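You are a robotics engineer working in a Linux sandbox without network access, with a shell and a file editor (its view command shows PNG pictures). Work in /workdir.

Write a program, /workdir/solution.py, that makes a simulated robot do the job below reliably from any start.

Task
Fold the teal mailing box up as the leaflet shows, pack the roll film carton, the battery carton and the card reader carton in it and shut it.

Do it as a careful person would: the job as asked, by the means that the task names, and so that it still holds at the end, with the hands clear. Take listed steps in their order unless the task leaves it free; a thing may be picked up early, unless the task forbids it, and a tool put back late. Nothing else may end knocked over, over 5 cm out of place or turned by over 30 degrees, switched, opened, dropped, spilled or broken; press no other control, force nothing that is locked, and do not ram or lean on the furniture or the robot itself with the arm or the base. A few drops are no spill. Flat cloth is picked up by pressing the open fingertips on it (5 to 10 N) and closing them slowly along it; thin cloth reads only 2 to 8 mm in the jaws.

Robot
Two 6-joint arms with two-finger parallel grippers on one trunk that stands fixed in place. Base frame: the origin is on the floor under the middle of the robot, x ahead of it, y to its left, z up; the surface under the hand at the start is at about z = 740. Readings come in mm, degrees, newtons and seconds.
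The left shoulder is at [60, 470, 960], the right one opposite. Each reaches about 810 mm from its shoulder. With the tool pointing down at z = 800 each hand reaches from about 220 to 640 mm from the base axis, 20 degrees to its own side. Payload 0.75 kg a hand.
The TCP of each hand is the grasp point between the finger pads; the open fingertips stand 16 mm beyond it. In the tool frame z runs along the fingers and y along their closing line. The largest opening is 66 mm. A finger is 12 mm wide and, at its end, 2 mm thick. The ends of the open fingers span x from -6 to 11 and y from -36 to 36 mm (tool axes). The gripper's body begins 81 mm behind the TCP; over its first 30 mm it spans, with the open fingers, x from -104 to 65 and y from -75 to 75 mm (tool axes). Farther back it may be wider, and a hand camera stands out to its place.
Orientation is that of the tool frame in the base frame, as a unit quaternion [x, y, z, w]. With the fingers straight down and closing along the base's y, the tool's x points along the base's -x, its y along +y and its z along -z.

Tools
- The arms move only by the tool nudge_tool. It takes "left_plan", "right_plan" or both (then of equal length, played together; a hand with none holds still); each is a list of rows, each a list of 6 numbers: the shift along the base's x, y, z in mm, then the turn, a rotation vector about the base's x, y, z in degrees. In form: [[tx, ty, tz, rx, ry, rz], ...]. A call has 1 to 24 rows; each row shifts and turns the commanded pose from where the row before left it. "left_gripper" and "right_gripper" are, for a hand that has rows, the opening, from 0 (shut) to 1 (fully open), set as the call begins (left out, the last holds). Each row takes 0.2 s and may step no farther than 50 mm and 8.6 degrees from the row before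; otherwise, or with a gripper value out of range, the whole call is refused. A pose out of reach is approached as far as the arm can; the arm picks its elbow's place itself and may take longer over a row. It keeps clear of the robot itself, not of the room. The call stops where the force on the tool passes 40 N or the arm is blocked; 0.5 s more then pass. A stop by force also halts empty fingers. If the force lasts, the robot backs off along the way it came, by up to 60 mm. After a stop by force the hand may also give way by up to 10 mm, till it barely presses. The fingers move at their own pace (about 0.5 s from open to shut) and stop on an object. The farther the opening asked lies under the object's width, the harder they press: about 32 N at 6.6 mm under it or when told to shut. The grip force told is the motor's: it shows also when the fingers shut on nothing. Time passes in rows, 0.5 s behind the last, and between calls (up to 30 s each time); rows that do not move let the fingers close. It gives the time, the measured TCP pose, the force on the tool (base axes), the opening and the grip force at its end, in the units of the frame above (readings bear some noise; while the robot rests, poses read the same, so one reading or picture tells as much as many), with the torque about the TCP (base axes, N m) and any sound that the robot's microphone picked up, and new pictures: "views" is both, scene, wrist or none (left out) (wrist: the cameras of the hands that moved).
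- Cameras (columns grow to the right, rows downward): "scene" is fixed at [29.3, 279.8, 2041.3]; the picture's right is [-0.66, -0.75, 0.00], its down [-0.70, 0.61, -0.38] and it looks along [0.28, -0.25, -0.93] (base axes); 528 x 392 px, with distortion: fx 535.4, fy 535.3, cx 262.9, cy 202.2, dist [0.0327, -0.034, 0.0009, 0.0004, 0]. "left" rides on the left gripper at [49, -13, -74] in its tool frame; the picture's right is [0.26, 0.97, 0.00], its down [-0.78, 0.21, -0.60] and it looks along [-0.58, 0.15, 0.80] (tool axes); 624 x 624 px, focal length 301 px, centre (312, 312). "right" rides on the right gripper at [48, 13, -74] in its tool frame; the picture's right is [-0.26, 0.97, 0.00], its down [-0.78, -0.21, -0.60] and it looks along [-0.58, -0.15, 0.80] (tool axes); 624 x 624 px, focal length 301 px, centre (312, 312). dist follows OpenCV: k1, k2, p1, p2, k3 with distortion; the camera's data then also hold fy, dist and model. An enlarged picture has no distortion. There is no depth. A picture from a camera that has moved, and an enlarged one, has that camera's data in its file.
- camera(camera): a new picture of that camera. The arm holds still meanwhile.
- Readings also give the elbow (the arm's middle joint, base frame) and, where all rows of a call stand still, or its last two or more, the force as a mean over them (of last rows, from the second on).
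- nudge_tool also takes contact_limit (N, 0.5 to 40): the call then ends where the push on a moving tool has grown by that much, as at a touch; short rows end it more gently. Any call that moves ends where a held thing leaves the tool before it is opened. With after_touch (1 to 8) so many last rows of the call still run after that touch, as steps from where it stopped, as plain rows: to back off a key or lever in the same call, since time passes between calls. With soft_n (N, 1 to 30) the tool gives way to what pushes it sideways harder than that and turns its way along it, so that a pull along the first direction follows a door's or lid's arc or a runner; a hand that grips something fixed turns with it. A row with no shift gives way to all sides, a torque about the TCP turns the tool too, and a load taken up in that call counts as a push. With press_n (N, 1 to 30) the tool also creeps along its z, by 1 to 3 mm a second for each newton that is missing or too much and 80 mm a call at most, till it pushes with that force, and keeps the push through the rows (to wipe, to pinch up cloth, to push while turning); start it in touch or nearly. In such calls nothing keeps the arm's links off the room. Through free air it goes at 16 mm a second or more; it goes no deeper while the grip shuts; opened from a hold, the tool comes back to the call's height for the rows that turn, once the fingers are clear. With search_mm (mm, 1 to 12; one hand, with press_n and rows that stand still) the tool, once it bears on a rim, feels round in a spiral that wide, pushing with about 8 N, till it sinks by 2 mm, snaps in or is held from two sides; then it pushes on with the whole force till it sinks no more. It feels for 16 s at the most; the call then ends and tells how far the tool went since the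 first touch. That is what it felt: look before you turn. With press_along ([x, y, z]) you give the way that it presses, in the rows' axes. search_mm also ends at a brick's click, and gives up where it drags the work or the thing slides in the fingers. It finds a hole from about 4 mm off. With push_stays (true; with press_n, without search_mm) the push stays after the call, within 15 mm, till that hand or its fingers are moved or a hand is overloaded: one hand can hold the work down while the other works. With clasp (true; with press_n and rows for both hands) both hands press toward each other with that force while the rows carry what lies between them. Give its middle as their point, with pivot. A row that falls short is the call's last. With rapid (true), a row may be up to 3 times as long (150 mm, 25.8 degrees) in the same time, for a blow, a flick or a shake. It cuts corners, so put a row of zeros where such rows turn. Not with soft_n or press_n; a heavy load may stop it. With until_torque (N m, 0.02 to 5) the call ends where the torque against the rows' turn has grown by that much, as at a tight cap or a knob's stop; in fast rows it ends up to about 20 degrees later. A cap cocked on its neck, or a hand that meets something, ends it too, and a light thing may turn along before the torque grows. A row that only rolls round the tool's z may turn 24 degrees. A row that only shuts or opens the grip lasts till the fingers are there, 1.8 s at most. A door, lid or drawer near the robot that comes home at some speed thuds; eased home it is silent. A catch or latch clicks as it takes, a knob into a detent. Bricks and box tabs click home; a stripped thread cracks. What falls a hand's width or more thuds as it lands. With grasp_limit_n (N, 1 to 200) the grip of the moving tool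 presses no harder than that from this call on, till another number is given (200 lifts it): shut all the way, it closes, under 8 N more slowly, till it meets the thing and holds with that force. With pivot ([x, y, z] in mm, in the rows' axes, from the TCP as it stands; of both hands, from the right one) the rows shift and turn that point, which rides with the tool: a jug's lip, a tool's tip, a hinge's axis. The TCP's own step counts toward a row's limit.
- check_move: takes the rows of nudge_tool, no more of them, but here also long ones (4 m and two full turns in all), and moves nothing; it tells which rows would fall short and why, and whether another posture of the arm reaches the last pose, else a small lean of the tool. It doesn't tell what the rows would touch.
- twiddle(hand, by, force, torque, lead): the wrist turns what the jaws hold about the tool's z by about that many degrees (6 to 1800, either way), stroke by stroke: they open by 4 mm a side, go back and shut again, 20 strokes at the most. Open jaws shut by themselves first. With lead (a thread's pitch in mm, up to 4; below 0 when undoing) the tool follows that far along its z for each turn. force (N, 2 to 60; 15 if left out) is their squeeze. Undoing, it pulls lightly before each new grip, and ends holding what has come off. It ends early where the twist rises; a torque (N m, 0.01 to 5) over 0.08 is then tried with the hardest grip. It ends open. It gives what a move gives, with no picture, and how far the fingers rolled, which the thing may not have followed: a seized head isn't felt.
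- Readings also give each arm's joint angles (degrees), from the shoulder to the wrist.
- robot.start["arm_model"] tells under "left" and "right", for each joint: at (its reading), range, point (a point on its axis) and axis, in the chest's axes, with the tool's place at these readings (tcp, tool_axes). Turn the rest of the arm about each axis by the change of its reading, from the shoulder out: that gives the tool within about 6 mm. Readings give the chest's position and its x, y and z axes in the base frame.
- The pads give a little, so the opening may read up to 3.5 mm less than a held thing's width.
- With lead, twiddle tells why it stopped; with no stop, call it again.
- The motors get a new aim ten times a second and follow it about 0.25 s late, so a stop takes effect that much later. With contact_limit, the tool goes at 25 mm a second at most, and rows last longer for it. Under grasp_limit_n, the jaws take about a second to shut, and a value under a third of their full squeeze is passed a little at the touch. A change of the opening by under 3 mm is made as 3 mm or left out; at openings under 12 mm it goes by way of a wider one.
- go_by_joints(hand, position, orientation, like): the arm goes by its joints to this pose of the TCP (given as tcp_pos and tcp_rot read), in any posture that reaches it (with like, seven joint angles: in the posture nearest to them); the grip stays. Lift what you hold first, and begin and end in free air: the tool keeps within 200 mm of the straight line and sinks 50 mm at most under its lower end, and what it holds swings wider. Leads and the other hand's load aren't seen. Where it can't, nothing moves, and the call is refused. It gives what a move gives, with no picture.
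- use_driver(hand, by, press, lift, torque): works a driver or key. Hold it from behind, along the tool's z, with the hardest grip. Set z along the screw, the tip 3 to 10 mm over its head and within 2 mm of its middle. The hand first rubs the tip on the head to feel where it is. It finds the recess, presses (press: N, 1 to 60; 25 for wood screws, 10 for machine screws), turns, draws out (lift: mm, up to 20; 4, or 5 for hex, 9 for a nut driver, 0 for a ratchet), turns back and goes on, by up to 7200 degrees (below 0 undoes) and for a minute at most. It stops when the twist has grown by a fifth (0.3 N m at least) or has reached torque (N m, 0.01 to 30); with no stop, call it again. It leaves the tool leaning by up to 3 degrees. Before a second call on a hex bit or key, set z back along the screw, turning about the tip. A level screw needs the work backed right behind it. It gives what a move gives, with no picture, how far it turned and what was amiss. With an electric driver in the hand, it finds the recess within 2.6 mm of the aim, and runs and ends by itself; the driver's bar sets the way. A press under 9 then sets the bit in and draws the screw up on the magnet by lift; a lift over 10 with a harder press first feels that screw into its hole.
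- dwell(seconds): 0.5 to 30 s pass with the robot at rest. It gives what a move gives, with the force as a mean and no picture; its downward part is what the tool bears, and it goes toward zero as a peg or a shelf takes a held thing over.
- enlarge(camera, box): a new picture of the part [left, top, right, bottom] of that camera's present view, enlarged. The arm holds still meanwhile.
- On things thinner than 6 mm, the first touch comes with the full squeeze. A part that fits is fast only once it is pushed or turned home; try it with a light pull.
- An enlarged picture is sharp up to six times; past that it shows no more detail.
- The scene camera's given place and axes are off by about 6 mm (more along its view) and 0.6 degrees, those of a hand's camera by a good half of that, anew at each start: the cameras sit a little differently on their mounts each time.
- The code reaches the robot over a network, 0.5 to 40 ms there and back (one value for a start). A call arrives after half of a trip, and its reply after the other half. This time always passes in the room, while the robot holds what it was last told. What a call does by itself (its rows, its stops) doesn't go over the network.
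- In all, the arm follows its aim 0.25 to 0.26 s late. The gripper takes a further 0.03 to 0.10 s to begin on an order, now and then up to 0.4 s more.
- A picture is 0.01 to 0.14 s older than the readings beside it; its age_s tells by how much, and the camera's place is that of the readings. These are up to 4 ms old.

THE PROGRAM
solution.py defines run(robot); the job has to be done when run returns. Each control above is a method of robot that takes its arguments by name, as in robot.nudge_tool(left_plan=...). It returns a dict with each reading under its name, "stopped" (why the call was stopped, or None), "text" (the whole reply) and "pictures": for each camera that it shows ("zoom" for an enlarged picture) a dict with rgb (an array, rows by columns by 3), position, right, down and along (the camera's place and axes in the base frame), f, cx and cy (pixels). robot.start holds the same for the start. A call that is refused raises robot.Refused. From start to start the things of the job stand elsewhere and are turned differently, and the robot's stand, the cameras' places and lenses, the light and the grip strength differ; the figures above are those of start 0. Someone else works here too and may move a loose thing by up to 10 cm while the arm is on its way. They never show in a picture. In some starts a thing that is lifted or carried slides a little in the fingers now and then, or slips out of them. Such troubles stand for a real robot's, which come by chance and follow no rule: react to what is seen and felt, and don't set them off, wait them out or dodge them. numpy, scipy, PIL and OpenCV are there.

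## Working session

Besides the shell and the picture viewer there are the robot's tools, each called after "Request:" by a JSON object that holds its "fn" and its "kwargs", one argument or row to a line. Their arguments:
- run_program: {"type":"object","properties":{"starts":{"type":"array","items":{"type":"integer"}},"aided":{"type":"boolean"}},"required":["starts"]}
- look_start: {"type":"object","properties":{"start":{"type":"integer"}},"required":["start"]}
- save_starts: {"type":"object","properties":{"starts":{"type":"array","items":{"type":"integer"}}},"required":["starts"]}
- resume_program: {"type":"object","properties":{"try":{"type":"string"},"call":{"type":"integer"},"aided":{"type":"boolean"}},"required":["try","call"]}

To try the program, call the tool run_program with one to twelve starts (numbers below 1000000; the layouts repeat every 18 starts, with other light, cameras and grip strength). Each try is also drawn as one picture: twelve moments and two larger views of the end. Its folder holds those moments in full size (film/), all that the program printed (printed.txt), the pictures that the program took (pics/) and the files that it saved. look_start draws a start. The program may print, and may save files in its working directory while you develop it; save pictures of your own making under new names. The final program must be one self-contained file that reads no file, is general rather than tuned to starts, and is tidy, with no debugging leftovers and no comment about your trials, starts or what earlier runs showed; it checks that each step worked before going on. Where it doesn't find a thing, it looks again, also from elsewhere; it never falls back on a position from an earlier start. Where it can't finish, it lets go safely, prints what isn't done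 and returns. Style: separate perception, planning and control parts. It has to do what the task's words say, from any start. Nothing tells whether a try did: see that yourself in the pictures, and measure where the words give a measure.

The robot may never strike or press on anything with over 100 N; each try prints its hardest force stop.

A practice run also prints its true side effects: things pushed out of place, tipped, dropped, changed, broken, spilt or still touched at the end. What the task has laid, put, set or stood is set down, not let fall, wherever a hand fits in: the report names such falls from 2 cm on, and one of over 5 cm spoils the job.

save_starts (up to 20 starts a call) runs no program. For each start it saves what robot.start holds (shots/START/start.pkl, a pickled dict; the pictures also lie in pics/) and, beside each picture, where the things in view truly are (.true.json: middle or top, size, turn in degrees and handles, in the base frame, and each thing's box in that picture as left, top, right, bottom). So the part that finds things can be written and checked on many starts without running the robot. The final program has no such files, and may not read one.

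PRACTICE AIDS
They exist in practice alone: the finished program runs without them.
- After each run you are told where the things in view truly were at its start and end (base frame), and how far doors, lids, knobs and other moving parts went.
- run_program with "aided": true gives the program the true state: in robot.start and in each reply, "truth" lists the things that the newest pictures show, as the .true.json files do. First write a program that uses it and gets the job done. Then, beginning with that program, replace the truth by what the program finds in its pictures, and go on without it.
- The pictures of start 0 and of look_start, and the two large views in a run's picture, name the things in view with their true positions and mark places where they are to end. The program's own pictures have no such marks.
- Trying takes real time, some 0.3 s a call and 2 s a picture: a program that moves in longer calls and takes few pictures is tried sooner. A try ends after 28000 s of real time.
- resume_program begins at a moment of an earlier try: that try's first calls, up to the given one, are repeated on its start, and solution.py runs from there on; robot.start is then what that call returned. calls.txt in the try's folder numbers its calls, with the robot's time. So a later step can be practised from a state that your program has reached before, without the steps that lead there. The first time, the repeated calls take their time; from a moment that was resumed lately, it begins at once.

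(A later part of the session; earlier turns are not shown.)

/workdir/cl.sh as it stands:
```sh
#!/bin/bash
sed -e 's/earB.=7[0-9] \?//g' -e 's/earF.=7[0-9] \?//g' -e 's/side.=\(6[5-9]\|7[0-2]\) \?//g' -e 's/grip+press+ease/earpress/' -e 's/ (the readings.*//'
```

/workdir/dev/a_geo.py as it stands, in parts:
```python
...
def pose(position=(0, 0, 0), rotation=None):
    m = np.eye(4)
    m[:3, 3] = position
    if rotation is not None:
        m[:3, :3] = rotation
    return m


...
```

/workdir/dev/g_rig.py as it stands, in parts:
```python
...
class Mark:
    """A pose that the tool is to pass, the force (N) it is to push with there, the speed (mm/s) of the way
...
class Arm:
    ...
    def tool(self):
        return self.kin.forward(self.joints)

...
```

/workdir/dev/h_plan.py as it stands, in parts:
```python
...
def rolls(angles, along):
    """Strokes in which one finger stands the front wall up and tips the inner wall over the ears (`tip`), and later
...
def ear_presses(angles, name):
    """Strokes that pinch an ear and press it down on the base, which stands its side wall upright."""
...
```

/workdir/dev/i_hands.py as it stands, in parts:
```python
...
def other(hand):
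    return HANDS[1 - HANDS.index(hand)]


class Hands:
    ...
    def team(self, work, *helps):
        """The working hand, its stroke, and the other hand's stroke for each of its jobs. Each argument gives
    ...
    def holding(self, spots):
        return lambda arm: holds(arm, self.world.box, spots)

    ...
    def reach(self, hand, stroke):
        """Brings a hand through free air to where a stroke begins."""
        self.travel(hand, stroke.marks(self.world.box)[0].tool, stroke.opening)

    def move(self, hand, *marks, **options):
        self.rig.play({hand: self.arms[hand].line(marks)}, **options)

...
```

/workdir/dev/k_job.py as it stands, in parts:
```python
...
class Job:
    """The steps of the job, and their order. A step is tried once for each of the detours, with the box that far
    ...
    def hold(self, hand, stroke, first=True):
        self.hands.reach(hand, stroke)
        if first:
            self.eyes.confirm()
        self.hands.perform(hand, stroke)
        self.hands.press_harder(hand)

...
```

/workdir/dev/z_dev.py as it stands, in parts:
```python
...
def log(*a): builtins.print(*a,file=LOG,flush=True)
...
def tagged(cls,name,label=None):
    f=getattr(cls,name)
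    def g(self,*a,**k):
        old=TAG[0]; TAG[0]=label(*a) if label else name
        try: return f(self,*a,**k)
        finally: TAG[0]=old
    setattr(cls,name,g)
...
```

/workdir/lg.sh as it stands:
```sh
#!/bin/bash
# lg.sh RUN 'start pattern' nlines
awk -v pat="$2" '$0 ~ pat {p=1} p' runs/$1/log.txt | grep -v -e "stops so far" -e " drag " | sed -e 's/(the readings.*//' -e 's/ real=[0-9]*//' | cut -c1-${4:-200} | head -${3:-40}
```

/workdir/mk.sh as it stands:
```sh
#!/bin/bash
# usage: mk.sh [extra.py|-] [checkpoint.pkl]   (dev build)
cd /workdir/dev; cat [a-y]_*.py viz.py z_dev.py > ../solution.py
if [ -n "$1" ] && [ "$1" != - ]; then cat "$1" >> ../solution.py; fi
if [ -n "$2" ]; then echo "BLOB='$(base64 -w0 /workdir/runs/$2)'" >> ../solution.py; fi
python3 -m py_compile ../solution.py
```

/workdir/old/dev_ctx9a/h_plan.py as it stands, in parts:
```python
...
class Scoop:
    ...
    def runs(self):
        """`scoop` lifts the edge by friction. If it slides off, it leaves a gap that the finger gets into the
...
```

```bash
cd /workdir && ./lg.sh 070_start32 'locking the inner wall 1' 75 190 | ./cl.sh
```

```text
== #202 t=510 locking the inner wall 1
  worth 5.6
  #205 press L[-0 29 4] e[-1 -2 1] F[-3 5 24] o0.0 T 327 114 -9 front=26 inner=48 sideL=64 
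  #206 press_harder L[-1 29 4] e[-1 -1 1] F[1 2 30] o0.0 T 327 114 -9 front=26 inner=48 sideL=64 
  #208 tip R[48 -128 59] e[2 5 2] F[-6 -12 1] o23.8 T 327 114 -9 front=42 inner=57 sideL=64 top=2
  #209 tip R[48 -106 71] e[2 3 1] F[-6 -14 1] o43.6 T 327 114 -9 front=62 inner=65 sideL=64 top=5
  #210 tip R[48 -68 62] e[2 4 7] F[7 16 4] o64.7 T 327 114 -9 front=95 inner=65 earFL=115 earFR=114 top=5
  #213 grip+press L[-58 77 49] e[-0 -3 -2] F[2 -1 4] o26.1 T 327 113 -9 front=94 inner=67 earFL=114 earFR=113 top=5
  #214 grip+press L[-57 78 47] e[-0 -2 -3] F[3 -1 11] o2.3 T 327 113 -9 front=94 inner=67 earFL=114 earFR=113 top=5
  #215 grip+press L[-42 77 35] e[-4 -4 2] F[-17 9 25] o2.0 T 327 113 -9 front=92 inner=67 earFL=128 sideL=86 earFR=111 top=8
  #216 square R[57 -58 62] e[10 0 5] F[-5 -21 12] o63.7 T 334 120 -4 front=91 inner=67 earBL=81 earFL=115 sideL=92 earFR=111 top=10
  #217 freeze R[57 -56 64] e[1 2 3] F[-8 -17 2] o64.0 T 334 120 -4 front=91 inner=67 earBL=81 earFL=104 sideL=92 earFR=108 top=8
  #218 ease L[-41 79 33] e[1 -1 -5] F[7 -6 -1] o1.7 T 333 122 -3/1 front=90 inner=68 earBL=81 earFL=90 sideL=91 earFR=107 top=7
  #219 ease L[-43 79 34] e[-0 -1 -4] F[7 -5 -7] o25.7 T 334 122 -3 front=90 inner=68 earFL=90 sideL=79 earFR=106 top=6
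  #222 grip+press L[57 79 51] e[2 -0 2] F[2 -2 4] o25.7 T 334 123 -3 front=90 inner=68 earFL=90 earBR=69 earFR=105 top=6
  #223 grip+press L[57 79 49] e[2 -0 0] F[3 -2 5] o0.0 T 334 123 -3 front=90 inner=68 earFL=90 earBR=68 earFR=105 top=6
  #224 grip+press L[35 82 25] e[-4 2 -8] F[1 -0 3] o0.0 T 334 123 -3 front=90 inner=68 earFL=90 sideL=77 earBR=68 earFR=105 top=6
  #225 level R[54 -51 59] e[8 8 8] F[11 16 14] o65.3 T 331 121 -3 front=95 inner=70 earFL=114 earBR=68 earFR=115 top=6
  #226 freeze R[54 -50 60] e[-1 1 1] F[-7 -15 3] o64.4 T 331 122 -3 front=94 inner=70 earFL=104 earBR=68 earFR=112 top=6
  #227 ease L[40 81 36] e[-2 1 -3] F[-2 1 -6] o0.0 T 332 124 -3 front=92 inner=70 earFL=98 earBR=68 earFR=109 top=6
  #228 ease L[41 81 37] e[-1 2 -1] F[1 -2 -5] o26.1 T 332 124 -3 front=92 inner=70 earFL=98 earBR=66 earFR=109 top=6
  #231 press L[-2 102 4] e[-3 2 1] F[-5 4 30] o0.0 T 332 125 -3 front=92 inner=71 earFL=97 sideL=76 earBR=66 earFR=108 top=6
  #232 press_harder L[-2 102 4] e[-2 2 1] F[-5 4 32] o0.0 T 332 125 -3 front=92 inner=71 earFL=97 sideL=76 earBR=66 earFR=108 top=6
  #233 roll_front R[55 -50 61] e[9 6 12] F[5 4 13] o65.3 T 332 125 -3 front=91 inner=72 earFL=97 sideL=76 earBR=66 earFR=108 top=6
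  #234 roll_front R[55 -47 59] e[9 7 23] F[-3 -10 19] o64.7 T 332 125 -3 front=92 inner=71 earFL=99 sideL=76 earBR=66 earFR=111 top=8
  #235 roll_front R[56 -43 59] e[9 13 34] F[-2 -9 22] o54.8 T 332 125 -3 front=92 inner=73 earFL=99 sideL=77 earBR=66 earFR=112 sideR=73 top=8
  #236 roll_front R[55 -38 60] e[9 18 42] F[-5 -9 22] o43.9 T 332 125 -3 front=92 inner=77 earFL=98 sideL=77 earBR=66 earFR=112 sideR=73 top=6
  #237 lean_on L[-2 102 4] e[-2 2 1] F[-4 4 33] o0.0 T 332 125 -3 front=92 inner=78 earFL=98 sideL=77 earBR=66 earFR=113 sideR=74 top=6
  #238 press_harder L[-2 102 4] e[-2 2 1] F[-4 3 33] o0.0 T 332 125 -3 front=92 inner=79 earFL=98 sideL=77 earBR=66 earFR=114 sideR=75 top=6
  #239 back R[47 -100 101] e[1 1 -1] F[7 14 -2] o64.0 T 332 125 -3 front=52 inner=49 earBR=66 
PRINT While locking the inner wall: an ear is in the inner wall's way
  #242 fit 0.78 as 0.06 box [331.6 122.1] -2.4 front=59 top=6 inner=52 earBR=67 | T 333 124 -3 
== #242 t=573 sliding the box 0 (array([320., 110.]), -10)
  #252 fit 0.80 as 0.05 box [323.8 108.1] -7.1 front=53 top=9 inner=56 earBR=67 | T 325 111 -7 
== #252 t=599 locking the inner wall 2
  worth 2.4
  #255 press L[3 25 5] e[1 -1 1] F[-0 -0 24] o0.0 T 326 110 -7 front=49 inner=48 earBR=66 
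  #256 press_harder L[3 25 5] e[1 -0 1] F[3 -1 29] o0.0 T 326 110 -7 front=49 inner=48 earBR=66 
  #258 tip R[46 -96 73] e[-1 3 1] F[-7 -14 1] o23.8 T 326 110 -7 front=70 inner=51 earFL=81 earBR=66 earFR=81 top=2
  #259 tip R[46 -85 71] e[-1 2 -0] F[-6 -15 2] o43.6 T 326 110 -7 front=84 inner=54 earFL=87 earBR=66 earFR=88 top=2
  #260 tip R[47 -67 62] e[0 5 6] F[7 15 4] o64.0 T 326 110 -7 front=97 inner=62 earFL=117 earBR=66 earFR=115 top=6
  #263 grip+press L[-51 77 47] e[1 -3 0] F[2 -1 4] o26.1 T 326 110 -7 front=96 inner=64 earFL=116 earBR=66 earFR=114 top=6
  #264 grip+press L[-52 77 46] e[0 -3 -1] F[-0 2 5] o2.3 T 326 108 -6 front=97 inner=64 earFL=116 earBR=66 earFR=115 top=5
  #265 grip+press L[-41 76 35] e[-3 -4 3] F[-14 10 25] o2.0 T 326 108 -6 front=95 inner=65 earFL=147 sideL=83 earBR=66 earFR=113 top=6
  #266 square R[55 -60 61] e[8 -1 4] F[-5 -21 12] o63.0 T 332 114 -2 front=94 inner=64 earBL=82 earFL=150 sideL=84 earBR=66 earFR=113 top=9
  #267 freeze R[56 -60 62] e[1 0 1] F[-8 -16 2] o63.4 T 333 114 -2 front=93 inner=66 earBL=82 earFL=138 sideL=85 earBR=66 earFR=111 top=8
  #268 ease L[-41 78 35] e[1 -2 -4] F[9 -7 -8] o1.7 T 332 117 0/1 front=91 inner=68 earBL=82 earFL=96 sideL=85 earBR=66 earFR=107 top=8
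  #269 ease L[-44 79 35] e[-1 -1 -3] F[7 -7 -6] o25.7 T 332 117 0 front=90 inner=68 earFL=91 sideL=77 earBR=66 earFR=106 top=7
  #272 grip+press L[59 86 48] e[3 -2 0] F[1 -2 4] o25.7 T 333 118 0 front=90 inner=68 earFL=91 earBR=57 earFR=106 top=6
  #273 grip+press L[58 86 46] e[2 -1 -1] F[-4 2 3] o0.0 T 333 118 0 front=90 inner=68 earFL=91 earBR=59 earFR=106 top=6
  #274 grip+press L[38 91 26] e[-3 3 -7] F[1 -1 5] o0.0 T 333 118 0 front=90 inner=68 earFL=91 earBR=59 earFR=106 top=6
  #275 level R[57 -56 61] e[10 3 10] F[6 3 16] o63.7 T 333 119 0 front=91 inner=67 earFL=93 earBR=59 earFR=108 top=10
  #276 freeze R[56 -56 60] e[-0 -0 -0] F[-5 -8 4] o63.7 T 333 119 0 front=91 inner=68 earFL=93 earBR=59 earFR=108 top=9
  #277 ease L[44 88 34] e[-1 1 -4] F[-0 -0 -6] o0.0 T 333 119 0 front=91 inner=69 earFL=92 earBR=59 earFR=108 top=8
  #278 ease L[45 88 35] e[-0 1 -3] F[1 -2 -6] o26.1 T 333 119 0 front=91 inner=70 earFL=92 earBR=56 earFR=108 top=8
  #281 press L[1 97 4] e[1 -3 1] F[1 -0 33] o0.0 T 333 119 0 front=91 inner=70 earFL=92 sideL=77 earBR=59 earFR=107 top=8
  #282 press_harder L[1 97 4] e[1 -3 1] F[-1 1 30] o0.0 T 333 119 0 front=91 inner=70 earFL=92 sideL=77 earBR=59 earFR=107 top=8
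  #283 roll_front R[56 -54 60] e[10 2 11] F[-5 -19 14] o63.4 T 333 119 0 front=91 inner=68 earFL=93 sideL=77 earBR=59 earFR=109 top=11
  #284 roll_front R[58 -51 58] e[12 4 22] F[-4 -20 25] o62.0 T 334 120 0 front=92 inner=66 earFL=95 sideL=78 earBR=59 earFR=111 sideR=73 top=15
  #285 roll_front R[57 -43 55] e[11 12 30] F[-6 -16 21] o54.8 T 334 120 0 front=97 inner=72 earFL=123 sideL=75 earBR=59 earFR=119 sideR=76 top=10
  #286 roll_front R[57 -39 56] e[11 18 39] F[-6 -11 21] o43.2 T 334 120 0 front=96 inner=76 earFL=123 sideL=75 earBR=59 earFR=119 sideR=76 top=8
  #287 lean_on L[1 98 4] e[1 -2 1] F[-1 2 29] o0.0 T 334 120 0 front=96 inner=76 earFL=123 sideL=76 earBR=59 earFR=120 sideR=77 top=8
  #288 press_harder L[1 98 4] e[1 -2 1] F[2 -0 29] o0.0 T 334 120 0 front=96 inner=77 earFL=123 sideL=76 earBR=59 earFR=120 sideR=77 top=8
  #289 back R[47 -99 99] e[1 2 -3] F[7 14 -2] o64.0 T 334 120 0 front=55 inner=49 earFL=81 earBR=59 top=2
PRINT While locking the inner wall: an ear is in the inner wall's way
  #292 fit 0.87 as 0.03 box [332.9 117.6] 0.5 front=50 top=3 inner=50 sideL=74 earFL=81 earBR=61 | T 334 120 0 
== #292 t=662 sliding the box 0 (array([326., 100.]), -14)
  #299 settle L[-10 117 5] e[-0 -3 1] F[-7 -1 17] o0.0 R[8 38 7] e[5 -2 1] F[3 -7 5] o0.0 T 341 100 -5 front=51 earFL=81 earBR=59 
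  #300 settle L[-10 117 5] e[-0 -3 1] F[-7 -3 19] o0.0 R[-10 41 7] e[-12 2 1] F[-2 -12 2] o0.0 T 341 100 -5 front=51 earFL=81 earBR=59 
  #301 settle L[-10 117 5] e[-0 -3 1] F[-6 -4 16] o0.0 R[-10 41 7] e[-12 2 1] F[-7 -5 15] o0.0 T 341 100 -5 front=51 earFL=81 earBR=59 
  #305 fit 0.88 as 0.03 box [340.   97.5] -5.1 front=49 top=3 inner=50 sideL=74 earFL=80 earBR=60 | T 341 100 -5 
== #305 t=690 sliding the box 0 (array([326., 100.]), -14)
  #315 fit 0.88 as 0.05 box [339.2  97.1] -5.5 front=54 top=4 inner=50 sideL=74 earFL=80 earBR=60 | T 341 99 -6 
== #315 t=714 sliding the box 0 (array([326., 100.]), -14)
  #322 settle L[-9 124 6] e[7 5 2] F[-2 -0 -0] o0.0 R[-1 41 7] e[-4 2 1] F[5 4 12] o0.0 T 333 103 -7 front=51 earFL=80 earBR=59 
```

```bash
cd /workdir && cat > tmp/xtip.py <<'E'

def roll_front(self,*_):
    world, hands, spots = self.world, self.hands, [(0, 30), (-15, 40), (0, 50)]
    hand, stroke, holding, *presses = hands.team(
        lambda arm: rolls(world.angles, 46), hands.holding(spots),
        *(lambda arm, name=name: ear_presses(world.angles, name) for name in ("earBL", "earBR")))
    self.hold(other(hand), holding); hands.reach(hand, stroke)
    marks=stroke.marks(world.box,'tip'); log('axes',stroke.runs['tip'][-1].tool[:3,:3].round(2).tolist())
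    for m in marks: hands.move(hand,m,openings={hand:m.opening})
    last=marks[-1]
    for dy,dz,f in ((-4,0,(-2,-5)),(-8,0,(-2,-5)),(-12,0,(-2,-5)),(-12,4,(-2,-5)),(-6,4,(0,-5)),(0,0,(0,-5))):
        log('step',dy,dz,f)
        hands.move(hand,Mark(pose(world.box[:3,:3]@(0,dy,dz))@last.tool,world.box[:3,:3]@(0,*f),70),rest=1)
    raise SystemExit
Job.roll_front=roll_front; tagged(Job,'roll_front')
E
./mk.sh /workdir/tmp/xtip.py 070_start32/ck/202.pkl; ./lg.sh 070_start31 'packing the roll film carton 1' 70 200 | ./cl.sh | cut -c1-150
```

```text
== #463 t=1144 packing the roll film carton 1
  #464 carton roll film [ 506.8 -155.1  747.2] 93.2 28.0 c0.39 | T ([502.0, -159.0, 762.0], 93.0, 0)
  #466 carton roll film [ 514.5 -150.2  747.2] 94.0 28.0 c0.47 | T ([502.0, -159.0, 762.0], 93.0, 0)
  #468  R[184 -189 89] e[-0 -2 -2] F[-9 -8 1] o51.9 T 329 38 -1 front=90 inner=99 earFR=90 sideR=89 top=80
  #469 carton roll film [ 508.4 -153.3  747.2] 93.4 28.0 c0.51 | T ([502.0, -159.0, 762.0], 93.0, 0)
  #470  R[178 -192 54] e[0 -2 -1] F[3 2 4] o51.9 T 329 38 -1 front=90 inner=99 earFR=90 sideR=89 top=80
  #471 carton roll film [ 508.4 -154.1  747.2] 93.4 28.0 c0.47 | T ([502.0, -159.0, 762.0], 93.0, 0)
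  #472 pick R[179 -194 50] e[1 -2 -1] F[2 2 3] o51.9 T 329 38 -1 front=90 inner=99 earFR=90 sideR=89 top=80
  #473 pick R[180 -194 16] e[2 -3 -1] F[2 1 3] o51.9 T 329 38 -1 front=90 inner=99 earFR=90 sideR=89 top=80
  #474 !! stopped in row 3 (right hand): the force on the tool passed its limit at 40 N 
  #474 pick R[181 -193 15] e[3 -2 12] F[-4 -3 6] o52.2 T 329 38 -1 front=90 inner=99 earFR=90 sideR=89 top=80
PRINT While packing the roll film carton: a move was cut short: stopped in row 3 (right hand): the force on the tool passed its limit at 40 N 
  #479 fit 0.87 as 0.02 box [331.   42.2] -0.4 front=88 top=90 inner=90 back=18 flap=50 sideL=88 wingL=90 earFL=90 earBL=90 sideR=89 wingR=91 earFR=90
== #479 t=1170 packing the roll film carton 2
  #480 carton roll film [ 506.8 -155.2  747.2] 93.6 28.0 c0.39 | T ([502.0, -159.0, 762.0], 93.0, 0)
  #482 carton roll film [ 515.2 -150.6  747.2] 93.8 28.0 c0.47 | T ([502.0, -159.0, 762.0], 93.0, 0)
  #484  R[185 -188 90] e[-0 -1 -1] F[-10 -9 0] o51.9 T 329 38 -1 front=90 inner=99 earFR=90 sideR=89 top=80
  #485 carton roll film [ 508.4 -153.6  747.2] 93.4 28.0 c0.51 | T ([502.0, -159.0, 762.0], 93.0, 0)
  #486  R[179 -190 55] e[0 0 0] F[2 1 3] o51.9 T 329 38 -1 front=90 inner=99 earFR=90 sideR=89 top=80
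  #487 carton roll film [ 508.5 -154.   747.2] 93.4 28.0 c0.50 | T ([502.0, -159.0, 762.0], 93.0, 0)
  #488 pick R[179 -190 51] e[0 1 0] F[2 3 4] o51.9 T 329 38 -1 front=90 inner=99 earFR=90 sideR=89 top=80
  #489 pick R[180 -191 18] e[2 0 2] F[1 1 3] o51.9 T 329 38 -1 front=90 inner=99 earFR=90 sideR=89 top=80
  #490 pick R[182 -190 15] e[3 1 13] F[-7 -4 17] o53.4 T 329 38 -1 front=90 inner=99 earFR=90 sideR=89 top=80
  #491 pick R[179 -190 21] e[0 1 3] F[6 5 -4] o51.9 T 329 38 -1 front=90 inner=99 earFR=90 sideR=89 top=80
  #492 pick R[179 -190 22] e[0 1 4] F[6 4 -1] o29.1 T 329 38 -1 front=90 inner=99 earFR=90 sideR=89 top=80
  #493 pick R[179 -190 45] e[1 1 2] F[3 4 -5] o29.1 T 329 38 -1 front=90 inner=99 earFR=90 sideR=89 top=80
  #494 !! stopped in row 1 (right hand): the held thing left the tool; the commanded pose is now the measured one
  #494 put R[178 -192 52] e[183 -230 -40] F[-1 0 1] o0.0 T 329 38 -1 front=90 inner=99 earFR=90 sideR=89 top=80
PRINT While packing the roll film carton: a move was cut short: stopped in row 1 (right hand): the held thing left the tool; the commanded pose is now
  #499 fit 0.88 as 0.02 box [331.   42.2] -0.4 front=88 top=90 inner=90 back=18 flap=49 sideL=88 wingL=90 earFL=90 earBL=90 sideR=89 wingR=91 earFR=90
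== #499 t=1199 sliding the box 0 (array([336.,  33.]), -4)
  worth 10.0
  worth 16.0
  #502 grip R[-1 -66 41] e[-1 2 2] F[3 3 4] o36.0 T 329 38 -1 back=18 front=90 inner=99 earBL=91 earFL=90 sideL=89 earBR=90 earFR=90 sideR=89 top=80
  #503 grip R[-2 -67 38] e[-2 1 -0] F[2 3 5] o8.8 T 329 40 -1 back=18 front=90 inner=100 earBL=91 earFL=90 sideL=89 earBR=90 earFR=90 sideR=89 top=80
  #504 slide R[-1 -75 39] e[-2 2 0] F[8 14 -5] o8.8 T 333 31 -4 back=18 front=90 inner=100 earBL=91 earFL=90 sideL=89 earBR=90 earFR=90 sideR=89 top=8
  #505 ease R[0 -76 77] e[-0 0 1] F[-1 -3 -5] o35.8 T 333 31 -4 back=18 front=90 inner=100 earBL=91 earFL=90 sideL=89 earBR=90 earFR=90 sideR=89 top=7
  #507 fit 0.85 as 0.01 box [336.3  35.1] -3.5 front=88 top=91 inner=90 back=17 flap=48 sideL=88 wingL=91 earFL=90 earBL=90 sideR=89 wingR=92 earFR=90
== #507 t=1216 packing the roll film carton 3
  #508 carton roll film [ 510.8 -155.   747.2] 93.4 28.0 c0.38 | T ([506.0, -159.0, 762.0], 93.0, 0)
  #510 carton roll film [ 518.5 -150.3  747.2] 94.0 28.0 c0.46 | T ([506.0, -159.0, 762.0], 93.0, 0)
  #512  R[192 -171 91] e[-0 -2 -0] F[-9 -8 0] o51.8 T 333 31 -4 front=90 inner=100 earFR=90 sideR=89 top=79
  #513 carton roll film [ 512.5 -153.7  747.2] 93.2 28.0 c0.51 | T ([506.0, -159.0, 762.0], 93.0, 0)
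  #514  R[188 -173 56] e[1 1 1] F[3 3 3] o51.8 T 333 31 -4 front=90 inner=100 earFR=90 sideR=89 top=79
  #515 carton roll film [ 512.2 -153.9  747.2] 93.2 28.0 c0.49 | T ([506.0, -159.0, 762.0], 93.0, 0)
  #516 pick R[188 -173 52] e[1 1 1] F[3 3 3] o51.8 T 333 31 -4 front=90 inner=100 earFR=90 sideR=89 top=79
  #517 pick R[186 -174 17] e[-0 0 -0] F[2 1 3] o51.8 T 333 31 -4 front=90 inner=100 earFR=90 sideR=89 top=79
  #518 pick R[188 -173 15] e[1 1 13] F[-21 -19 21] o53.7 T 333 31 -4 front=90 inner=100 earFR=90 sideR=89 top=79
  #519 pick R[186 -173 17] e[-0 1 -1] F[-1 -1 -6] o51.8 T 333 31 -4 front=90 inner=100 earFR=90 sideR=89 top=79
  #520 pick R[187 -172 19] e[1 2 1] F[5 3 -0] o28.9 T 333 31 -4 front=90 inner=100 earFR=90 sideR=89 top=79
  #521 pick R[187 -172 42] e[-0 2 -1] F[-1 -2 -6] o28.9 T 333 31 -4 front=90 inner=100 earFR=90 sideR=89 top=79
  #522 put R[-7 35 84] e[-2 -3 -6] F[-7 -19 -1] o28.9 T 333 31 -4 back=18 front=90 inner=100 earBL=91 earFL=90 sideL=89 earBR=90 earFR=90 sideR=89 top
  in hand [-1.6  0.   0. ] 1
  #524 put R[-4 38 15] e[0 0 -2] F[-0 -3 3] o28.9 T 333 31 -4 back=18 front=90 inner=100 earBL=91 earFL=90 sideL=89 earBR=90 earFR=90 sideR=89 top=79
  #525 put R[-3 38 12] e[1 0 -0] F[1 2 8] o28.9 T 333 31 -4 back=18 front=90 inner=100 earBL=91 earFL=90 sideL=89 earBR=90 earFR=90 sideR=89 top=79
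  #526 put R[-4 37 7] e[0 -1 -5] F[0 1 4] o36.7 T 333 31 -4 back=18 front=90 inner=100 earBL=91 earFL=90 sideL=89 earBR=90 earFR=90 sideR=89 top=79
  #527 put R[-5 37 88] e[1 -0 -2] F[-1 -2 -5] o36.9 T 333 31 -4 back=18 front=90 inner=100 earBL=91 earFL=90 sideL=89 earBR=90 earFR=90 sideR=89 top=7
  #528 carton roll film [338.3  72.7 742.2] -2.9 28.0 c0.48 | T ([337.0, 68.0, 757.0], 177.0, 0)
  #530 fit 0.85 as 0.01 box [336.5  35.5] -3.5 front=88 top=91 inner=90 back=17 flap=48 sideL=88 wingL=90 earFL=90 earBL=90 sideR=89 wingR=92 earFR=90
== #530 t=1252 packing the battery carton 1
  #531 carton battery [ 422.8 -150.9  747.2] 85.0 42.0 c0.54 | T ([418.0, -155.0, 759.0], 84.0, 0)
  #533  R[98 -184 90] e[0 1 -0] F[-8 -6 3] o65.9 T 333 31 -4 front=90 inner=100 earFL=90 earFR=90 sideR=89 top=79
  #534 carton battery [ 424.3 -148.   747.2] 84.6 42.0 c0.62 | T ([418.0, -155.0, 759.0], 84.0, 0)
  #535  R[100 -182 54] e[1 -0 -0] F[2 2 4] o65.9 T 333 31 -4 front=90 inner=100 earFL=90 earFR=90 sideR=89 top=79
  #536 carton battery [ 424.3 -148.2  747.2] 84.6 42.0 c0.60 | T ([418.0, -155.0, 759.0], 84.0, 0)
  #537 pick R[100 -182 50] e[1 0 -0] F[2 3 4] o65.9 T 333 31 -4 front=90 inner=100 earFL=90 earFR=90 sideR=89 top=79
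  #538 pick R[101 -182 16] e[2 -0 0] F[3 1 3] o65.9 T 333 31 -4 front=90 inner=100 earFL=90 earFR=90 sideR=89 top=79
  #539 pick R[103 -182 14] e[4 -0 12] F[-10 -12 21] o63.8 T 333 31 -4 front=90 inner=100 earFL=90 earFR=90 sideR=89 top=79
  #540 pick R[100 -183 18] e[2 -1 1] F[-0 -1 -6] o65.9 T 333 31 -4 front=90 inner=100 earFL=90 earFR=90 sideR=89 top=79
  #541 pick R[101 -182 19] e[3 -0 2] F[6 5 -1] o42.1 T 333 31 -4 front=90 inner=100 earFL=90 earFR=90 sideR=89 top=79
```

Request:
{"fn": "resume_program", "kwargs": {
  "try": "070_start32",
  "call": 202,
  "aided": true
}}

```text
start 32: the program ran to its end; ended at 537 s after 21 calls; force stops 0; side effects: order box is still touched; order box inner is still touched; picture: runs/071_start32/film.png
truly, at the start (base frame, mm): teal mailing box middle [398.0, 127.0, 741.0], turned 25.0 degrees; roll film carton middle [542.0, -146.0, 762.0], turned 103.0 degrees; teal mailing box inside top [397.0, 129.0, 743.0], turned 25.0 degrees; battery carton middle [457.0, -157.0, 759.0], turned 94.0 degrees; card reader carton middle [374.0, -175.0, 758.0], turned 102.0 degrees; teal mailing box back wall middle [356.0, 216.0, 741.0], turned to -0.0 degrees (shut 90.0, open 0.0); teal mailing box right side middle [500.0, 175.0, 741.0], turned to -0.0 degrees (shut 90.0, open 0.0); teal mailing box front wall middle [439.0, 38.0, 741.0], turned to -0.0 degrees (shut 90.0, open 0.0); teal mailing box left side middle [295.0, 80.0, 741.0], turned to -0.0 degrees (shut 90.0, open 0.0); teal mailing box right back ear middle [459.0, 263.0, 741.0], turned to 0.0 degrees (shut 90.0, open 0.0); teal mailing box left back ear middle [254.0, 168.0, 741.0], turned to 0.0 degrees (shut 90.0, open 0.0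); teal mailing box wall top middle [452.0, 11.0, 741.0], turned to -0.0 degrees (shut 90.0, open 0.0); teal mailing box right front ear middle [541.0, 86.0, 741.0], turned to -0.0 degrees (shut 90.0, open 0.0); teal mailing box left front ear middle [336.0, -9.0, 741.0], turned to -0.0 degrees (shut 90.0, open 0.0); teal mailing box lid middle [317.0, 301.0, 741.0], turned to -0.0 degrees (shut 90.0, open 0.0); teal mailing box inner wall middle [464.0, -16.0, 741.0], turned to -0.0 degrees (shut 90.0, open 0.0)
truly, at the end (base frame, mm): teal mailing box middle [327.0, 113.0, 741.0], turned -9.0 degrees; roll film carton middle [542.0, -146.0, 762.0], turned 103.0 degrees; teal mailing box inside top [327.0, 115.0, 743.0], turned -9.0 degrees; battery carton middle [457.0, -157.0, 759.0], turned 94.0 degrees; card reader carton middle [374.0, -175.0, 758.0], turned 102.0 degrees; teal mailing box right front ear middle [388.0, 47.0, 775.0], turned to 115.7 degrees (shut 90.0, open 0.0); teal mailing box wall top middle [317.0, 46.0, 798.0], turned to 5.8 degrees (shut 90.0, open 0.0); teal mailing box inner wall middle [321.0, 72.0, 805.0], turned to 72.0 degrees (shut 90.0, open 0.0); teal mailing box back wall middle [342.0, 210.0, 741.0], turned to 0.1 degrees (shut 90.0, open 0.0); teal mailing box front wall middle [316.0, 44.0, 768.0], turned to 93.5 degrees (shut 90.0, open 0.0); teal mailing box left back ear middle [270.0, 198.0, 776.0], turned to 75.5 degrees (shut 90.0, open 0.0); teal mailing box right back ear middle [407.0, 177.0, 776.0], turned to 75.1 degrees (shut 90.0, open 0.0); teal mailing box right side middle [422.0, 98.0, 767.0], turned to 70.1 degrees (shut 90.0, open 0.0); teal mailing box left side middle [232.0, 128.0, 766.0], turned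 to 69.0 degrees (shut 90.0, open 0.0); teal mailing box left front ear middle [248.0, 70.0, 776.0], turned to 117.3 degrees (shut 90.0, open 0.0); teal mailing box lid middle [357.0, 302.0, 742.0], turned to -0.1 degrees (shut 90.0, open 0.0)
truly, parts that move: teal mailing box back wall turns from 90 (shut) to 0 (open) degrees: -0 at the start, -0.6 to 0.2 on the way, 0.1 at the end; teal mailing box right side turns from 90 (shut) to 0 (open) degrees: -0 at the start, -0 to 138.5 on the way, 70.1 at the end; teal mailing box front wall turns from 90 (shut) to 0 (open) degrees: -0 at the start, -0.1 to 99.3 on the way, 93.5 at the end; teal mailing box left side turns from 90 (shut) to 0 (open) degrees: -0 at the start, -0 to 142.7 on the way, 69 at the end; teal mailing box right back ear turns from 90 (shut) to 0 (open) degrees: 0 at the start, -6.4 to 149 on the way, 75.1 at the end; teal mailing box left back ear turns from 90 (shut) to 0 (open) degrees: 0 at the start, -15.1 to 150.4 on the way, 75.5 at the end; teal mailing box wall top turns from 90 (shut) to 0 (open) degrees: -0 at the start, -0.3 to 7.4 on the way, 5.8 at the end; teal mailing box right front ear turns from 90 (shut) to 0 (open) degrees: -0 at the start, -6.5 to 146.7 on the way, 115.7 at the end
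```

```bash
cd /workdir && cat runs/$(ls runs | tail -1)/log.txt | ./cl.sh | cut -c1-170
```

```text
== #202 t=0 real=604 locking the inner wall 1
  worth 5.6
  #205 press L[-0 28 4] e[-0 -2 1] F[0 1 24] o0.0 T 327 113 -9 front=26 inner=48 sideL=64 
  #206 press_harder L[-1 28 4] e[-1 -2 1] F[-1 2 26] o0.0 T 327 113 -9 front=26 inner=48 sideL=64 
axes [[-1.0, 0.0, 0.0], [0.0, 0.97, 0.26], [0.0, 0.26, -0.97]]
  #208 roll_front R[47 -167 40] e[1 2 -2] F[1 3 4] o23.8 T 327 113 -9 front=26 inner=48 sideL=64 
  #209 roll_front R[49 -141 46] e[3 4 3] F[-5 -10 2] o23.8 T 327 113 -9 front=30 inner=61 sideL=64 top=3
  #210 roll_front R[48 -130 58] e[2 3 1] F[-5 -9 1] o23.8 T 327 113 -9 front=41 inner=57 sideL=64 top=3
  #211 roll_front R[47 -125 65] e[1 2 0] F[-5 -13 2] o43.6 T 327 113 -9 front=50 inner=63 sideL=64 top=4
  #212 roll_front R[47 -107 72] e[1 2 1] F[-6 -14 1] o43.6 T 327 113 -9 front=62 inner=64 sideL=64 top=5
  #213 roll_front R[48 -99 71] e[1 2 1] F[-6 -14 2] o64.4 T 327 113 -9 front=69 inner=71 earFL=80 sideL=64 top=6
  #214 roll_front R[48 -82 68] e[2 1 1] F[-5 -15 3] o64.4 T 327 113 -9 front=82 inner=69 earFL=95 sideL=64 earFR=94 top=6
  #215 roll_front R[47 -64 61] e[1 1 1] F[-5 -16 3] o64.4 T 327 113 -9 front=97 inner=66 earFL=119 earFR=118 top=6
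  #216 roll_front R[48 -61 59] e[2 3 3] F[-9 -16 9] o64.0 T 327 113 -9 front=99 inner=66 earFL=124 earFR=123 top=6
  #217 roll_front R[48 -66 61] e[2 6 5] F[5 15 4] o64.7 T 327 113 -9 front=95 inner=68 earFL=117 earFR=116 top=6
step -4 0 (-2, -5)
  #218 roll_front R[48 -70 62] e[1 6 6] F[6 16 4] o64.7 T 327 113 -9 front=91 inner=70 earFL=111 earFR=110 top=6
step -8 0 (-2, -5)
  #219 roll_front R[48 -74 63] e[2 6 7] F[6 15 6] o64.7 T 327 113 -9 front=88 inner=71 earFL=107 earFR=106 top=6
step -12 0 (-2, -5)
  #220 roll_front R[48 -78 64] e[2 6 9] F[6 15 6] o64.7 T 327 113 -9 front=84 inner=73 earFL=101 earFR=100 top=6
step -12 4 (-2, -5)
  #221 roll_front R[48 -79 65] e[2 5 5] F[-1 2 2] o64.7 T 327 113 -9 front=83 inner=73 earFL=100 earFR=98 top=6
step -6 4 (0, -5)
  #222 roll_front R[48 -73 63] e[2 5 3] F[-5 -11 7] o64.7 T 327 113 -9 front=88 inner=72 earFL=108 earFR=107 top=6
step 0 0 (0, -5)
  #223 roll_front R[48 -67 60] e[2 5 4] F[-4 -11 8] o65.0 T 327 113 -9 front=94 inner=72 earFL=117 earFR=116 top=6
end real s 648 t 537.1 {'locking the inner wall': 1}
```

```bash
cd /workdir && for s in 25 20 29 31; do grep -E ' (tip|square|level|grip\+press) ' runs/070_start$s/log.txt | sed -n '3p;6,7p;10,11p' | ./cl.sh | sed -E 's/earB[LR]=[0-9]+ ?//g' | cut -c1-150; echo; done
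```

```text
  #248 tip R[47 -69 68] e[1 3 12] F[5 12 5] o64.8 T 325 119 -7 front=82 inner=73 earFL=99 sideL=64 earFR=97 top=7
  #253 grip+press L[-38 83 30] e[1 0 -2] F[-3 1 10] o1.8 T 325 119 -6 front=81 inner=74 earFL=89 sideL=92 earFR=97 top=7
  #254 square R[47 -58 61] e[0 1 4] F[-6 -13 8] o64.5 T 325 119 -6 front=91 inner=74 earFL=90 sideL=92 earFR=113 top=7
  #263 grip+press L[41 82 33] e[2 1 0] F[4 -1 19] o1.8 T 325 120 -6 front=88 inner=75 earFL=89 earFR=90 sideR=92 top=7
  #264 level R[47 -58 55] e[0 1 4] F[1 3 8] o64.8 T 325 120 -6 front=88 inner=85 earFL=89 earFR=90 sideR=92 top=6

  #224 tip R[47 -70 66] e[1 2 10] F[4 13 6] o64.9 T 317 117 -8 front=85 inner=71 earFL=102 earFR=102 top=6
  #229 grip+press L[-36 84 32] e[3 1 -0] F[-4 3 9] o1.9 T 317 117 -8 front=84 inner=73 earFL=89 sideL=89 earFR=101 top=6
  #230 square R[48 -61 61] e[1 -2 4] F[-6 -15 10] o64.2 T 317 118 -8 front=91 inner=71 earFL=94 sideL=90 earFR=113 top=9
  #239 grip+press L[43 83 36] e[4 1 3] F[3 0 19] o1.8 T 318 119 -7 front=88 inner=75 earFL=89 earFR=90 sideR=92 top=8
  #240 level R[48 -59 54] e[2 -0 3] F[-7 -16 10] o64.1 T 318 119 -7 front=90 inner=84 earFL=92 earFR=90 sideR=92 top=6

  #264 tip R[47 -68 64] e[1 4 8] F[6 17 5] o64.8 T 323 111 -9 front=92 inner=67 earFL=110 earFR=110 top=5
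  #269 grip+press L[-40 81 33] e[-1 -1 0] F[-7 3 14] o1.9 T 323 111 -9 front=90 inner=69 earFL=90 sideL=92 earFR=108 top=6
  #270 square R[53 -61 62] e[7 -2 5] F[-5 -21 12] o63.5 T 328 115 -6 front=91 inner=66 earFL=90 sideL=92 earFR=110 top=10
  #279 grip+press L[44 83 36] e[5 1 3] F[5 1 22] o1.9 T 325 113 -8 front=90 inner=72 earFL=90 earFR=90 sideR=92 top=8
  #280 level R[53 -59 54] e[7 -0 3] F[-0 -8 9] o64.5 T 325 113 -8 front=90 inner=85 earFL=90 earFR=90 sideR=92 top=6

  #263 tip R[46 -69 64] e[-0 3 8] F[5 15 4] o64.9 T 320 112 -9 front=91 inner=67 earFL=108 earFR=109 top=5
  #268 grip+press L[-39 81 31] e[-0 -1 -2] F[-2 1 10] o2.0 T 320 110 -8 front=90 inner=68 earFL=90 sideL=90 earFR=108 top=6
  #269 square R[51 -61 63] e[5 -2 6] F[-5 -17 12] o63.9 T 323 116 -6 front=91 inner=67 earFL=100 sideL=90 earFR=110 top=9
  #277 grip+press L[46 85 37] e[6 2 5] F[8 -1 23] o2.0 T 322 114 -7 front=90 inner=70 earFL=90 earFR=90 sideR=92 top=7
  #278 level R[52 -59 55] e[6 -0 4] F[-2 -11 10] o64.7 T 322 114 -7 front=90 inner=85 earFL=90 earFR=90 sideR=92 top=5
```

```bash
cd /workdir && cat dev/j_eyes.py dev/f_carton.py
```

```text
class Eyes:
    """Takes pictures and keeps the knowledge of the world up to date."""

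    def __init__(self, rig, hands, world):
        self.rig, self.hands, self.world, self.arms = rig, hands, world, rig.arms
        self.scene, self.doubted = Picture(rig.robot.start["pictures"]["scene"]).told_pose, None

    def scene_view(self, points):
        return self.rig.close_up(self.scene, points), self.scene

    def hand_view(self, hand):
        arm = self.arms[hand]
        return self.rig.picture(hand), arm.model.camera(arm.readings)

    def view_from_above(self, hand, point, height):
        self.hands.withdraw()
        self.hands.travel(hand, overlook(self.arms[hand], point, height), 66)
        return self.hand_view(hand)

    def sight_blank(self, hand):
        """Views the flat blank from many postures of one arm."""
        arm, box = self.arms[hand], self.world.box
        errors, sightings = np.eye(4), []
        for q in survey_postures(arm, box):
            self.rig.play({hand: arm.swing(q)}, {hand: 66}, rest=2, views="wrist")
            guess = arm.model.camera(arm.readings)
            fit = Fit(Picture(self.rig.reply["pictures"][hand]), guess @ errors, box, {},
                      spread_of(camera=(8, 4))).run((40, 30, 16, 8, 4))
            if fit.share() > 0.7:
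                errors = inverse(guess) @ fit.state()[0]
                sightings.append((hand, arm.readings, inverse(box) @ fit.state()[0], fit.spread()[:6, :6]))
        self.rig.play({hand: arm.swing(self.hands.parked[hand])})
        return sightings

    def survey(self):
        """Finds the flat blank and, with it as a target, how the arms and the cameras truly stand."""
        world = self.world
        for hand in HANDS:
            self.rig.jump(hand, self.hands.parked[hand])
        for attempt in range(4):
            view = (self.rig.picture("scene"), self.scene) if attempt < 2 else \
                self.view_from_above(HANDS[attempt % 2], vec(400, 100, TABLE_Z), 300)
            world.box = search_box(*view, [world.angles], TABLE_Z, range(0, 360, 4))[1]
            self.hands.withdraw()
            picture, _ = self.scene_view(world.corners(25))
            overview = Fit(picture, self.scene, world.box, {}, spread_of(camera=(6, 0.6), box=(6, 2))).run((24, 12, 6, 4))
            if overview.share() < 0.6:
                continue
            camera, world.box, _ = overview.state()
            sightings = [self.sight_blank(hand) for hand in HANDS]
            if min(map(len, sightings)) < 4 or astray(self.scene_view(world.corners(25))[0], *overview.state()) > 0.15:
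                continue
            models, box = calibrate(sum(sightings, []), world.box)
            for hand, arm in self.arms.items():
                arm.model = models[hand]
            guess, world.box = box @ inverse(world.box) @ camera, box
            self.scene = Fit(picture, guess, box, {}, spread_of(camera=(6, 0.6))).run((6, 4)).state()[0]
            world.far = max(world.far, world.corners()[:, 0].max() - 30)
            return
        raise Trouble("the flat blank isn't found")

    def fits(self, doubtful):
        """Fits of the box, each from a wider search or from another place than the one before."""
        world = self.world
        shapes, yaws = [world.angles], yaw_of(world.box) + np.arange(-60, 61, 4)
        if "back" in world.creased:
            shapes += [{**world.angles, **guess, "flap": 53.0} for guess in COVER_GUESSES]
            yaws = yaw_of(world.box) + np.arange(-24, 25, 6)

        def searched(view):
            return search_box(*view, shapes, world.box[2, 3], yaws)[::-1]

        def fitted(view, sureness, box, angles):
            return best_fit(*view, sureness, box, angles, world.creased, doubtful)

        yield fitted(self.scene_view(world.corners(30)), (0.1, 0.01), world.box, world.angles)
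        world.box, world.angles = searched((self.rig.picture("scene"), self.scene))
        yield fitted(self.scene_view(world.corners(30)), (0.1, 0.01), world.box, world.angles)
        for hand in HANDS:
            with suppress(Trouble):
                view = self.view_from_above(hand, world.corners().mean(0) * (1, 1, 0) + TABLE_Z * EZ, 290)
                yield fitted(view, (0.5, 0.15), *searched(view))

    def look(self, *doubtful):
        """Finds how the box stands now; the doubtful creases may stand at any angle."""
        self.hands.withdraw()
        world, best = self.world, (-np.inf, None)
        for fit in self.fits(doubtful):
            best = max(best, (fit.share() - 2 * astray(fit.picture, *fit.state()), fit), key=lambda entry: entry[0])
            if best[0] > 0.45:
                break
        if best[0] < 0.1:
            raise Trouble("the box isn't seen clearly")
        _, box, world.angles = best[1].state()
        world.box = flat_pose(*box[:2, 3], yaw_of(box), world.box[2, 3])

    def confirm(self):
        """Makes sure that the box still lies where it was seen. If the same doubt has just been settled by a look
        with the hands away, it came from the hands in the picture."""
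        world, doubted, self.doubted = self.world, self.doubted, None
        if doubted is not None and np.abs(doubted - world.corners()).max() < 5:
            return
        if astray(*self.scene_view(world.corners(30)), world.box, world.angles) > 0.3:
            self.doubted = world.corners()
            raise Trouble("the box has been moved")

    def find(self, name, anyhow, shunned):
        """Finds a carton on the table; `anyhow` if it may have fallen. It isn't at the shunned places."""
        table = self.world.box[2, 3]
        low, high = vec(210, -480), vec(690, 260 if anyhow else 80)
        found = []
        for point in (None, (400, -300, table), (540, -200, table), (380, -80, table)):
            view = self.scene_view(block(*zip(low, high), (table, table), 200)) if point is None else \
                self.view_from_above("right", vec(*point), 240)
            found.append(find_carton(*view, name, low, high, [table + BOARD], anyhow, shunned))
            if found[-1].clearness > 0.42:
                break
        return max(found, key=lambda carton: carton.clearness)

    def find_below(self, hand, carton, levels, least=0.4):
        """The carton as the hand's camera sees it near where it is expected; None if it doesn't show."""
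        middle = carton.place[:2, 3]
        seen = find_carton(*self.hand_view(hand), carton.name, middle - 45, middle + 45, levels,
                           turned_over=carton.size[2] != CARTONS[carton.name][2])
        return seen if seen.clearness > least else None

    def find_in_hand(self, hand, carton, grip):
        """The tool's pose in the frame of the carton that it holds, which may have slid along the fingers."""
        picture, _ = self.hand_view(hand)
        camera = grip @ self.arms[hand].model.mount
        colour = carton_colour(picture, carton.name, picture.f / np.linalg.norm(camera[:3, 3]))
        seen = max((fit_carton(picture, camera, colour, carton.name, carton.size, 0.0, vec(x, 0, 0)) for x in (-10, 0, 10)),
                   key=lambda seen: seen.clearness)
        sure = seen.clearness > 0.4 and abs(seen.place[0, 3]) < 20
        return pose((-seen.place[0, 3], 0, 0)) @ grip if sure else grip
CARTONS = {"roll film": (75.0, 28.0, 28.0), "battery": (60.0, 42.0, 22.0), "card reader": (68.0, 38.0, 20.0)}
BOARD = 8.0


class Carton:
    """A carton as seen: the pose of the middle of its bottom, its size as it lies, and how clearly it showed."""

    def __init__(self, name, place, size, clearness):
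        self.name, self.place, self.size, self.clearness = name, place, vec(*size), clearness

    def seen_from(self, frame):
        return Carton(self.name, frame @ self.place, self.size, self.clearness)

    def corners(self):
        return apply(self.place, [self.size * corner for corner in product((-0.5, 0.5), (-0.5, 0.5), (0, 1))])


def carton_colour(picture, name, pixels_per_mm):
    """How much each pixel has of the carton's colour (purple, orange or white), its print left out."""
    r, g, b = cv2.split(np.log(picture.rgb.astype(np.float32) + 15))
    if name == "roll film":
        colour = np.clip(b - g, -0.1, 0.5)
    elif name == "battery":
        colour = np.clip(np.minimum(r - b, 3 * (r - g)), 0.1, 1.1) * 0.8
    else:
        colour = 1.5 * (np.minimum(g, b) - 0.5 * np.abs(r - b))
    return cv2.morphologyEx(cv2.GaussianBlur(colour, (0, 0), 0.6), cv2.MORPH_CLOSE, disc(round(2 * pixels_per_mm + 0.4)))


def soft_fall(inner, outer):
    fall = np.clip(inner - outer, -0.3, 0.8)
    return np.sign(fall) * np.sqrt(np.abs(fall))


def weakest_counts(sides):
    return (np.min(sides, 0) + np.mean(sides, 0)) / 2


def scan_for_carton(picture, camera, colour, name, size, level, low, high, shunned, cell=3.0):
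    """For each yaw, the place (x, y, yaw) between two corners of the table at which the colour falls off best
    across all four sides of the carton's outline. The white carton's sides lie in shade, so its outline is that
    of its top; the others' runs along the bottom of the sides in view."""
    half = np.linalg.norm(high - low) / 2 + size[0]
    grid = np.stack(np.meshgrid(*[np.arange(-half, half, cell)] * 2, [0.0], indexing="ij"), -1)[:, :, 0]
    found = []
    for yaw in range(0, 180, 9):
        frame = flat_pose(*(low + high) / 2, yaw, level)
        points, eye = apply(frame, grid), apply(inverse(frame), camera[:3, 3])
        bottom, top = (picture.sample(colour, picture.project(camera, points + z * EZ)) for z in (0, size[2]))
        sides = []
        for k, sign in product((0, 1), (-1, 1)):
            in_view = (sign * (eye[k] - grid[..., k]) > size[k] / 2) & (name != "card reader")
            shifts = [-sign * round((size[k] / 2 + gap) / cell) for gap in (-4.5, 4.5)]
            upper, lower = (cv2.blur(soft_fall(*(np.roll(image, n, k) for n in shifts)),
                                     (round(0.8 * size[1 - k] / cell) | 1, 1)[::1 - 2 * k]) for image in (top, bottom))
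            sides.append(np.where(in_view, np.maximum(upper, lower), upper))
        wanted = ((points[..., :2] > low) & (points[..., :2] < high)).all(-1) & picture.holds(picture.project(camera, points))
        for point in shunned:
            wanted &= np.linalg.norm(points[..., :2] - point, axis=-1) > 25
        scores = np.where(wanted, weakest_counts(sides), -1)
        found.append((scores.max(), np.r_[points.reshape(-1, 3)[scores.argmax(), :2], yaw]))
    return [place for _, place in sorted(found, key=lambda entry: -entry[0])]


def outline_contrast(picture, camera, colour, name, size, level, places, gap):
    """The measure of scan_for_carton at any places (x, y, yaw), taken this far (mm) to both sides of the outline.
    A side in view counts with its upper edge if it lies in shade."""
    c, s = cosd(places[:, 2]), sind(places[:, 2])
    axes = np.stack([np.c_[c, s], np.c_[-s, c]])

    def fall_at(flat, height):
        pixels = picture.project(camera, np.concatenate([flat, np.full(flat.shape[:-1] + (1,), height)], -1))
        values = picture.sample(colour, pixels.reshape(len(places), -1, 2)).reshape(len(places), -1, 2)
        return (soft_fall(values[..., 0], values[..., 1]) * picture.holds(pixels).all(-1)).mean(1)

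    sides = []
    for k, sign in product((0, 1), (-1, 1)):
        outward, along = sign * axes[k], axes[1 - k]
        middle = places[:, :2] + outward * size[k] / 2
        in_view = (((camera[:2, 3] - middle) * outward).sum(1) > 0) & (name != "card reader")
        flat = (middle[:, None, None] + along[:, None, None] * (np.linspace(-0.42, 0.42, 9) * size[1 - k])[:, None, None]
                + outward[:, None, None] * vec(-gap, gap)[:, None])
        sides.append(np.maximum(fall_at(flat, level + size[2]), np.where(in_view, fall_at(flat, level), -1)))
    return weakest_counts(sides)


def fit_carton(picture, camera, colour, name, size, level, place):
    """The carton that fits best near a place (x, y, yaw)."""
    pixel = np.linalg.norm(np.r_[place[:2], level] - camera[:3, 3]) / picture.f
    for gap, step, turn_by in ((3.0, 2.0, 3.0), (1.5, 1.0, 1.5), (0.7, 0.4, 0.6)):
        places = place + np.array(list(product(range(-2, 3), repeat=3))) * (step, step, turn_by)
        scores = outline_contrast(picture, camera, colour, name, size, level, places, max(gap, 1.2 * pixel))
        place = np.average(places, 0, np.exp((scores - scores.max()) / 0.008))
    return Carton(name, flat_pose(*place, level), size, scores.max())


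def find_carton(picture, camera, name, low, high, levels, turned_over=False, shunned=()):
    """The carton that shows most clearly between two corners of the table, lying on one of these levels."""
    length, width, height = CARTONS[name]
    colour = carton_colour(picture, name, picture.f / np.linalg.norm(np.r_[(low + high) / 2, levels[0]] - camera[:3, 3]))
    sizes = {(length, width, height), (length, height, width) if turned_over else (length, width, height)}
    best = max((fit_carton(picture, camera, colour, name, size, levels[0], place) for size in sizes
                for place in scan_for_carton(picture, camera, colour, name, size, levels[0], low, high, shunned)[:4]),
               key=lambda carton: carton.clearness)
    found, top = [best], best.place[:3, 3] + best.size[2] * EZ
    for level in levels[1:]:
        moved = top + (top - camera[:3, 3]) * (level - levels[0]) / (top[2] - camera[2, 3])
        found.append(fit_carton(picture, camera, colour, name, best.size, level, np.r_[moved[:2], yaw_of(best.place)]))
    return max(found, key=lambda carton: carton.clearness)
```

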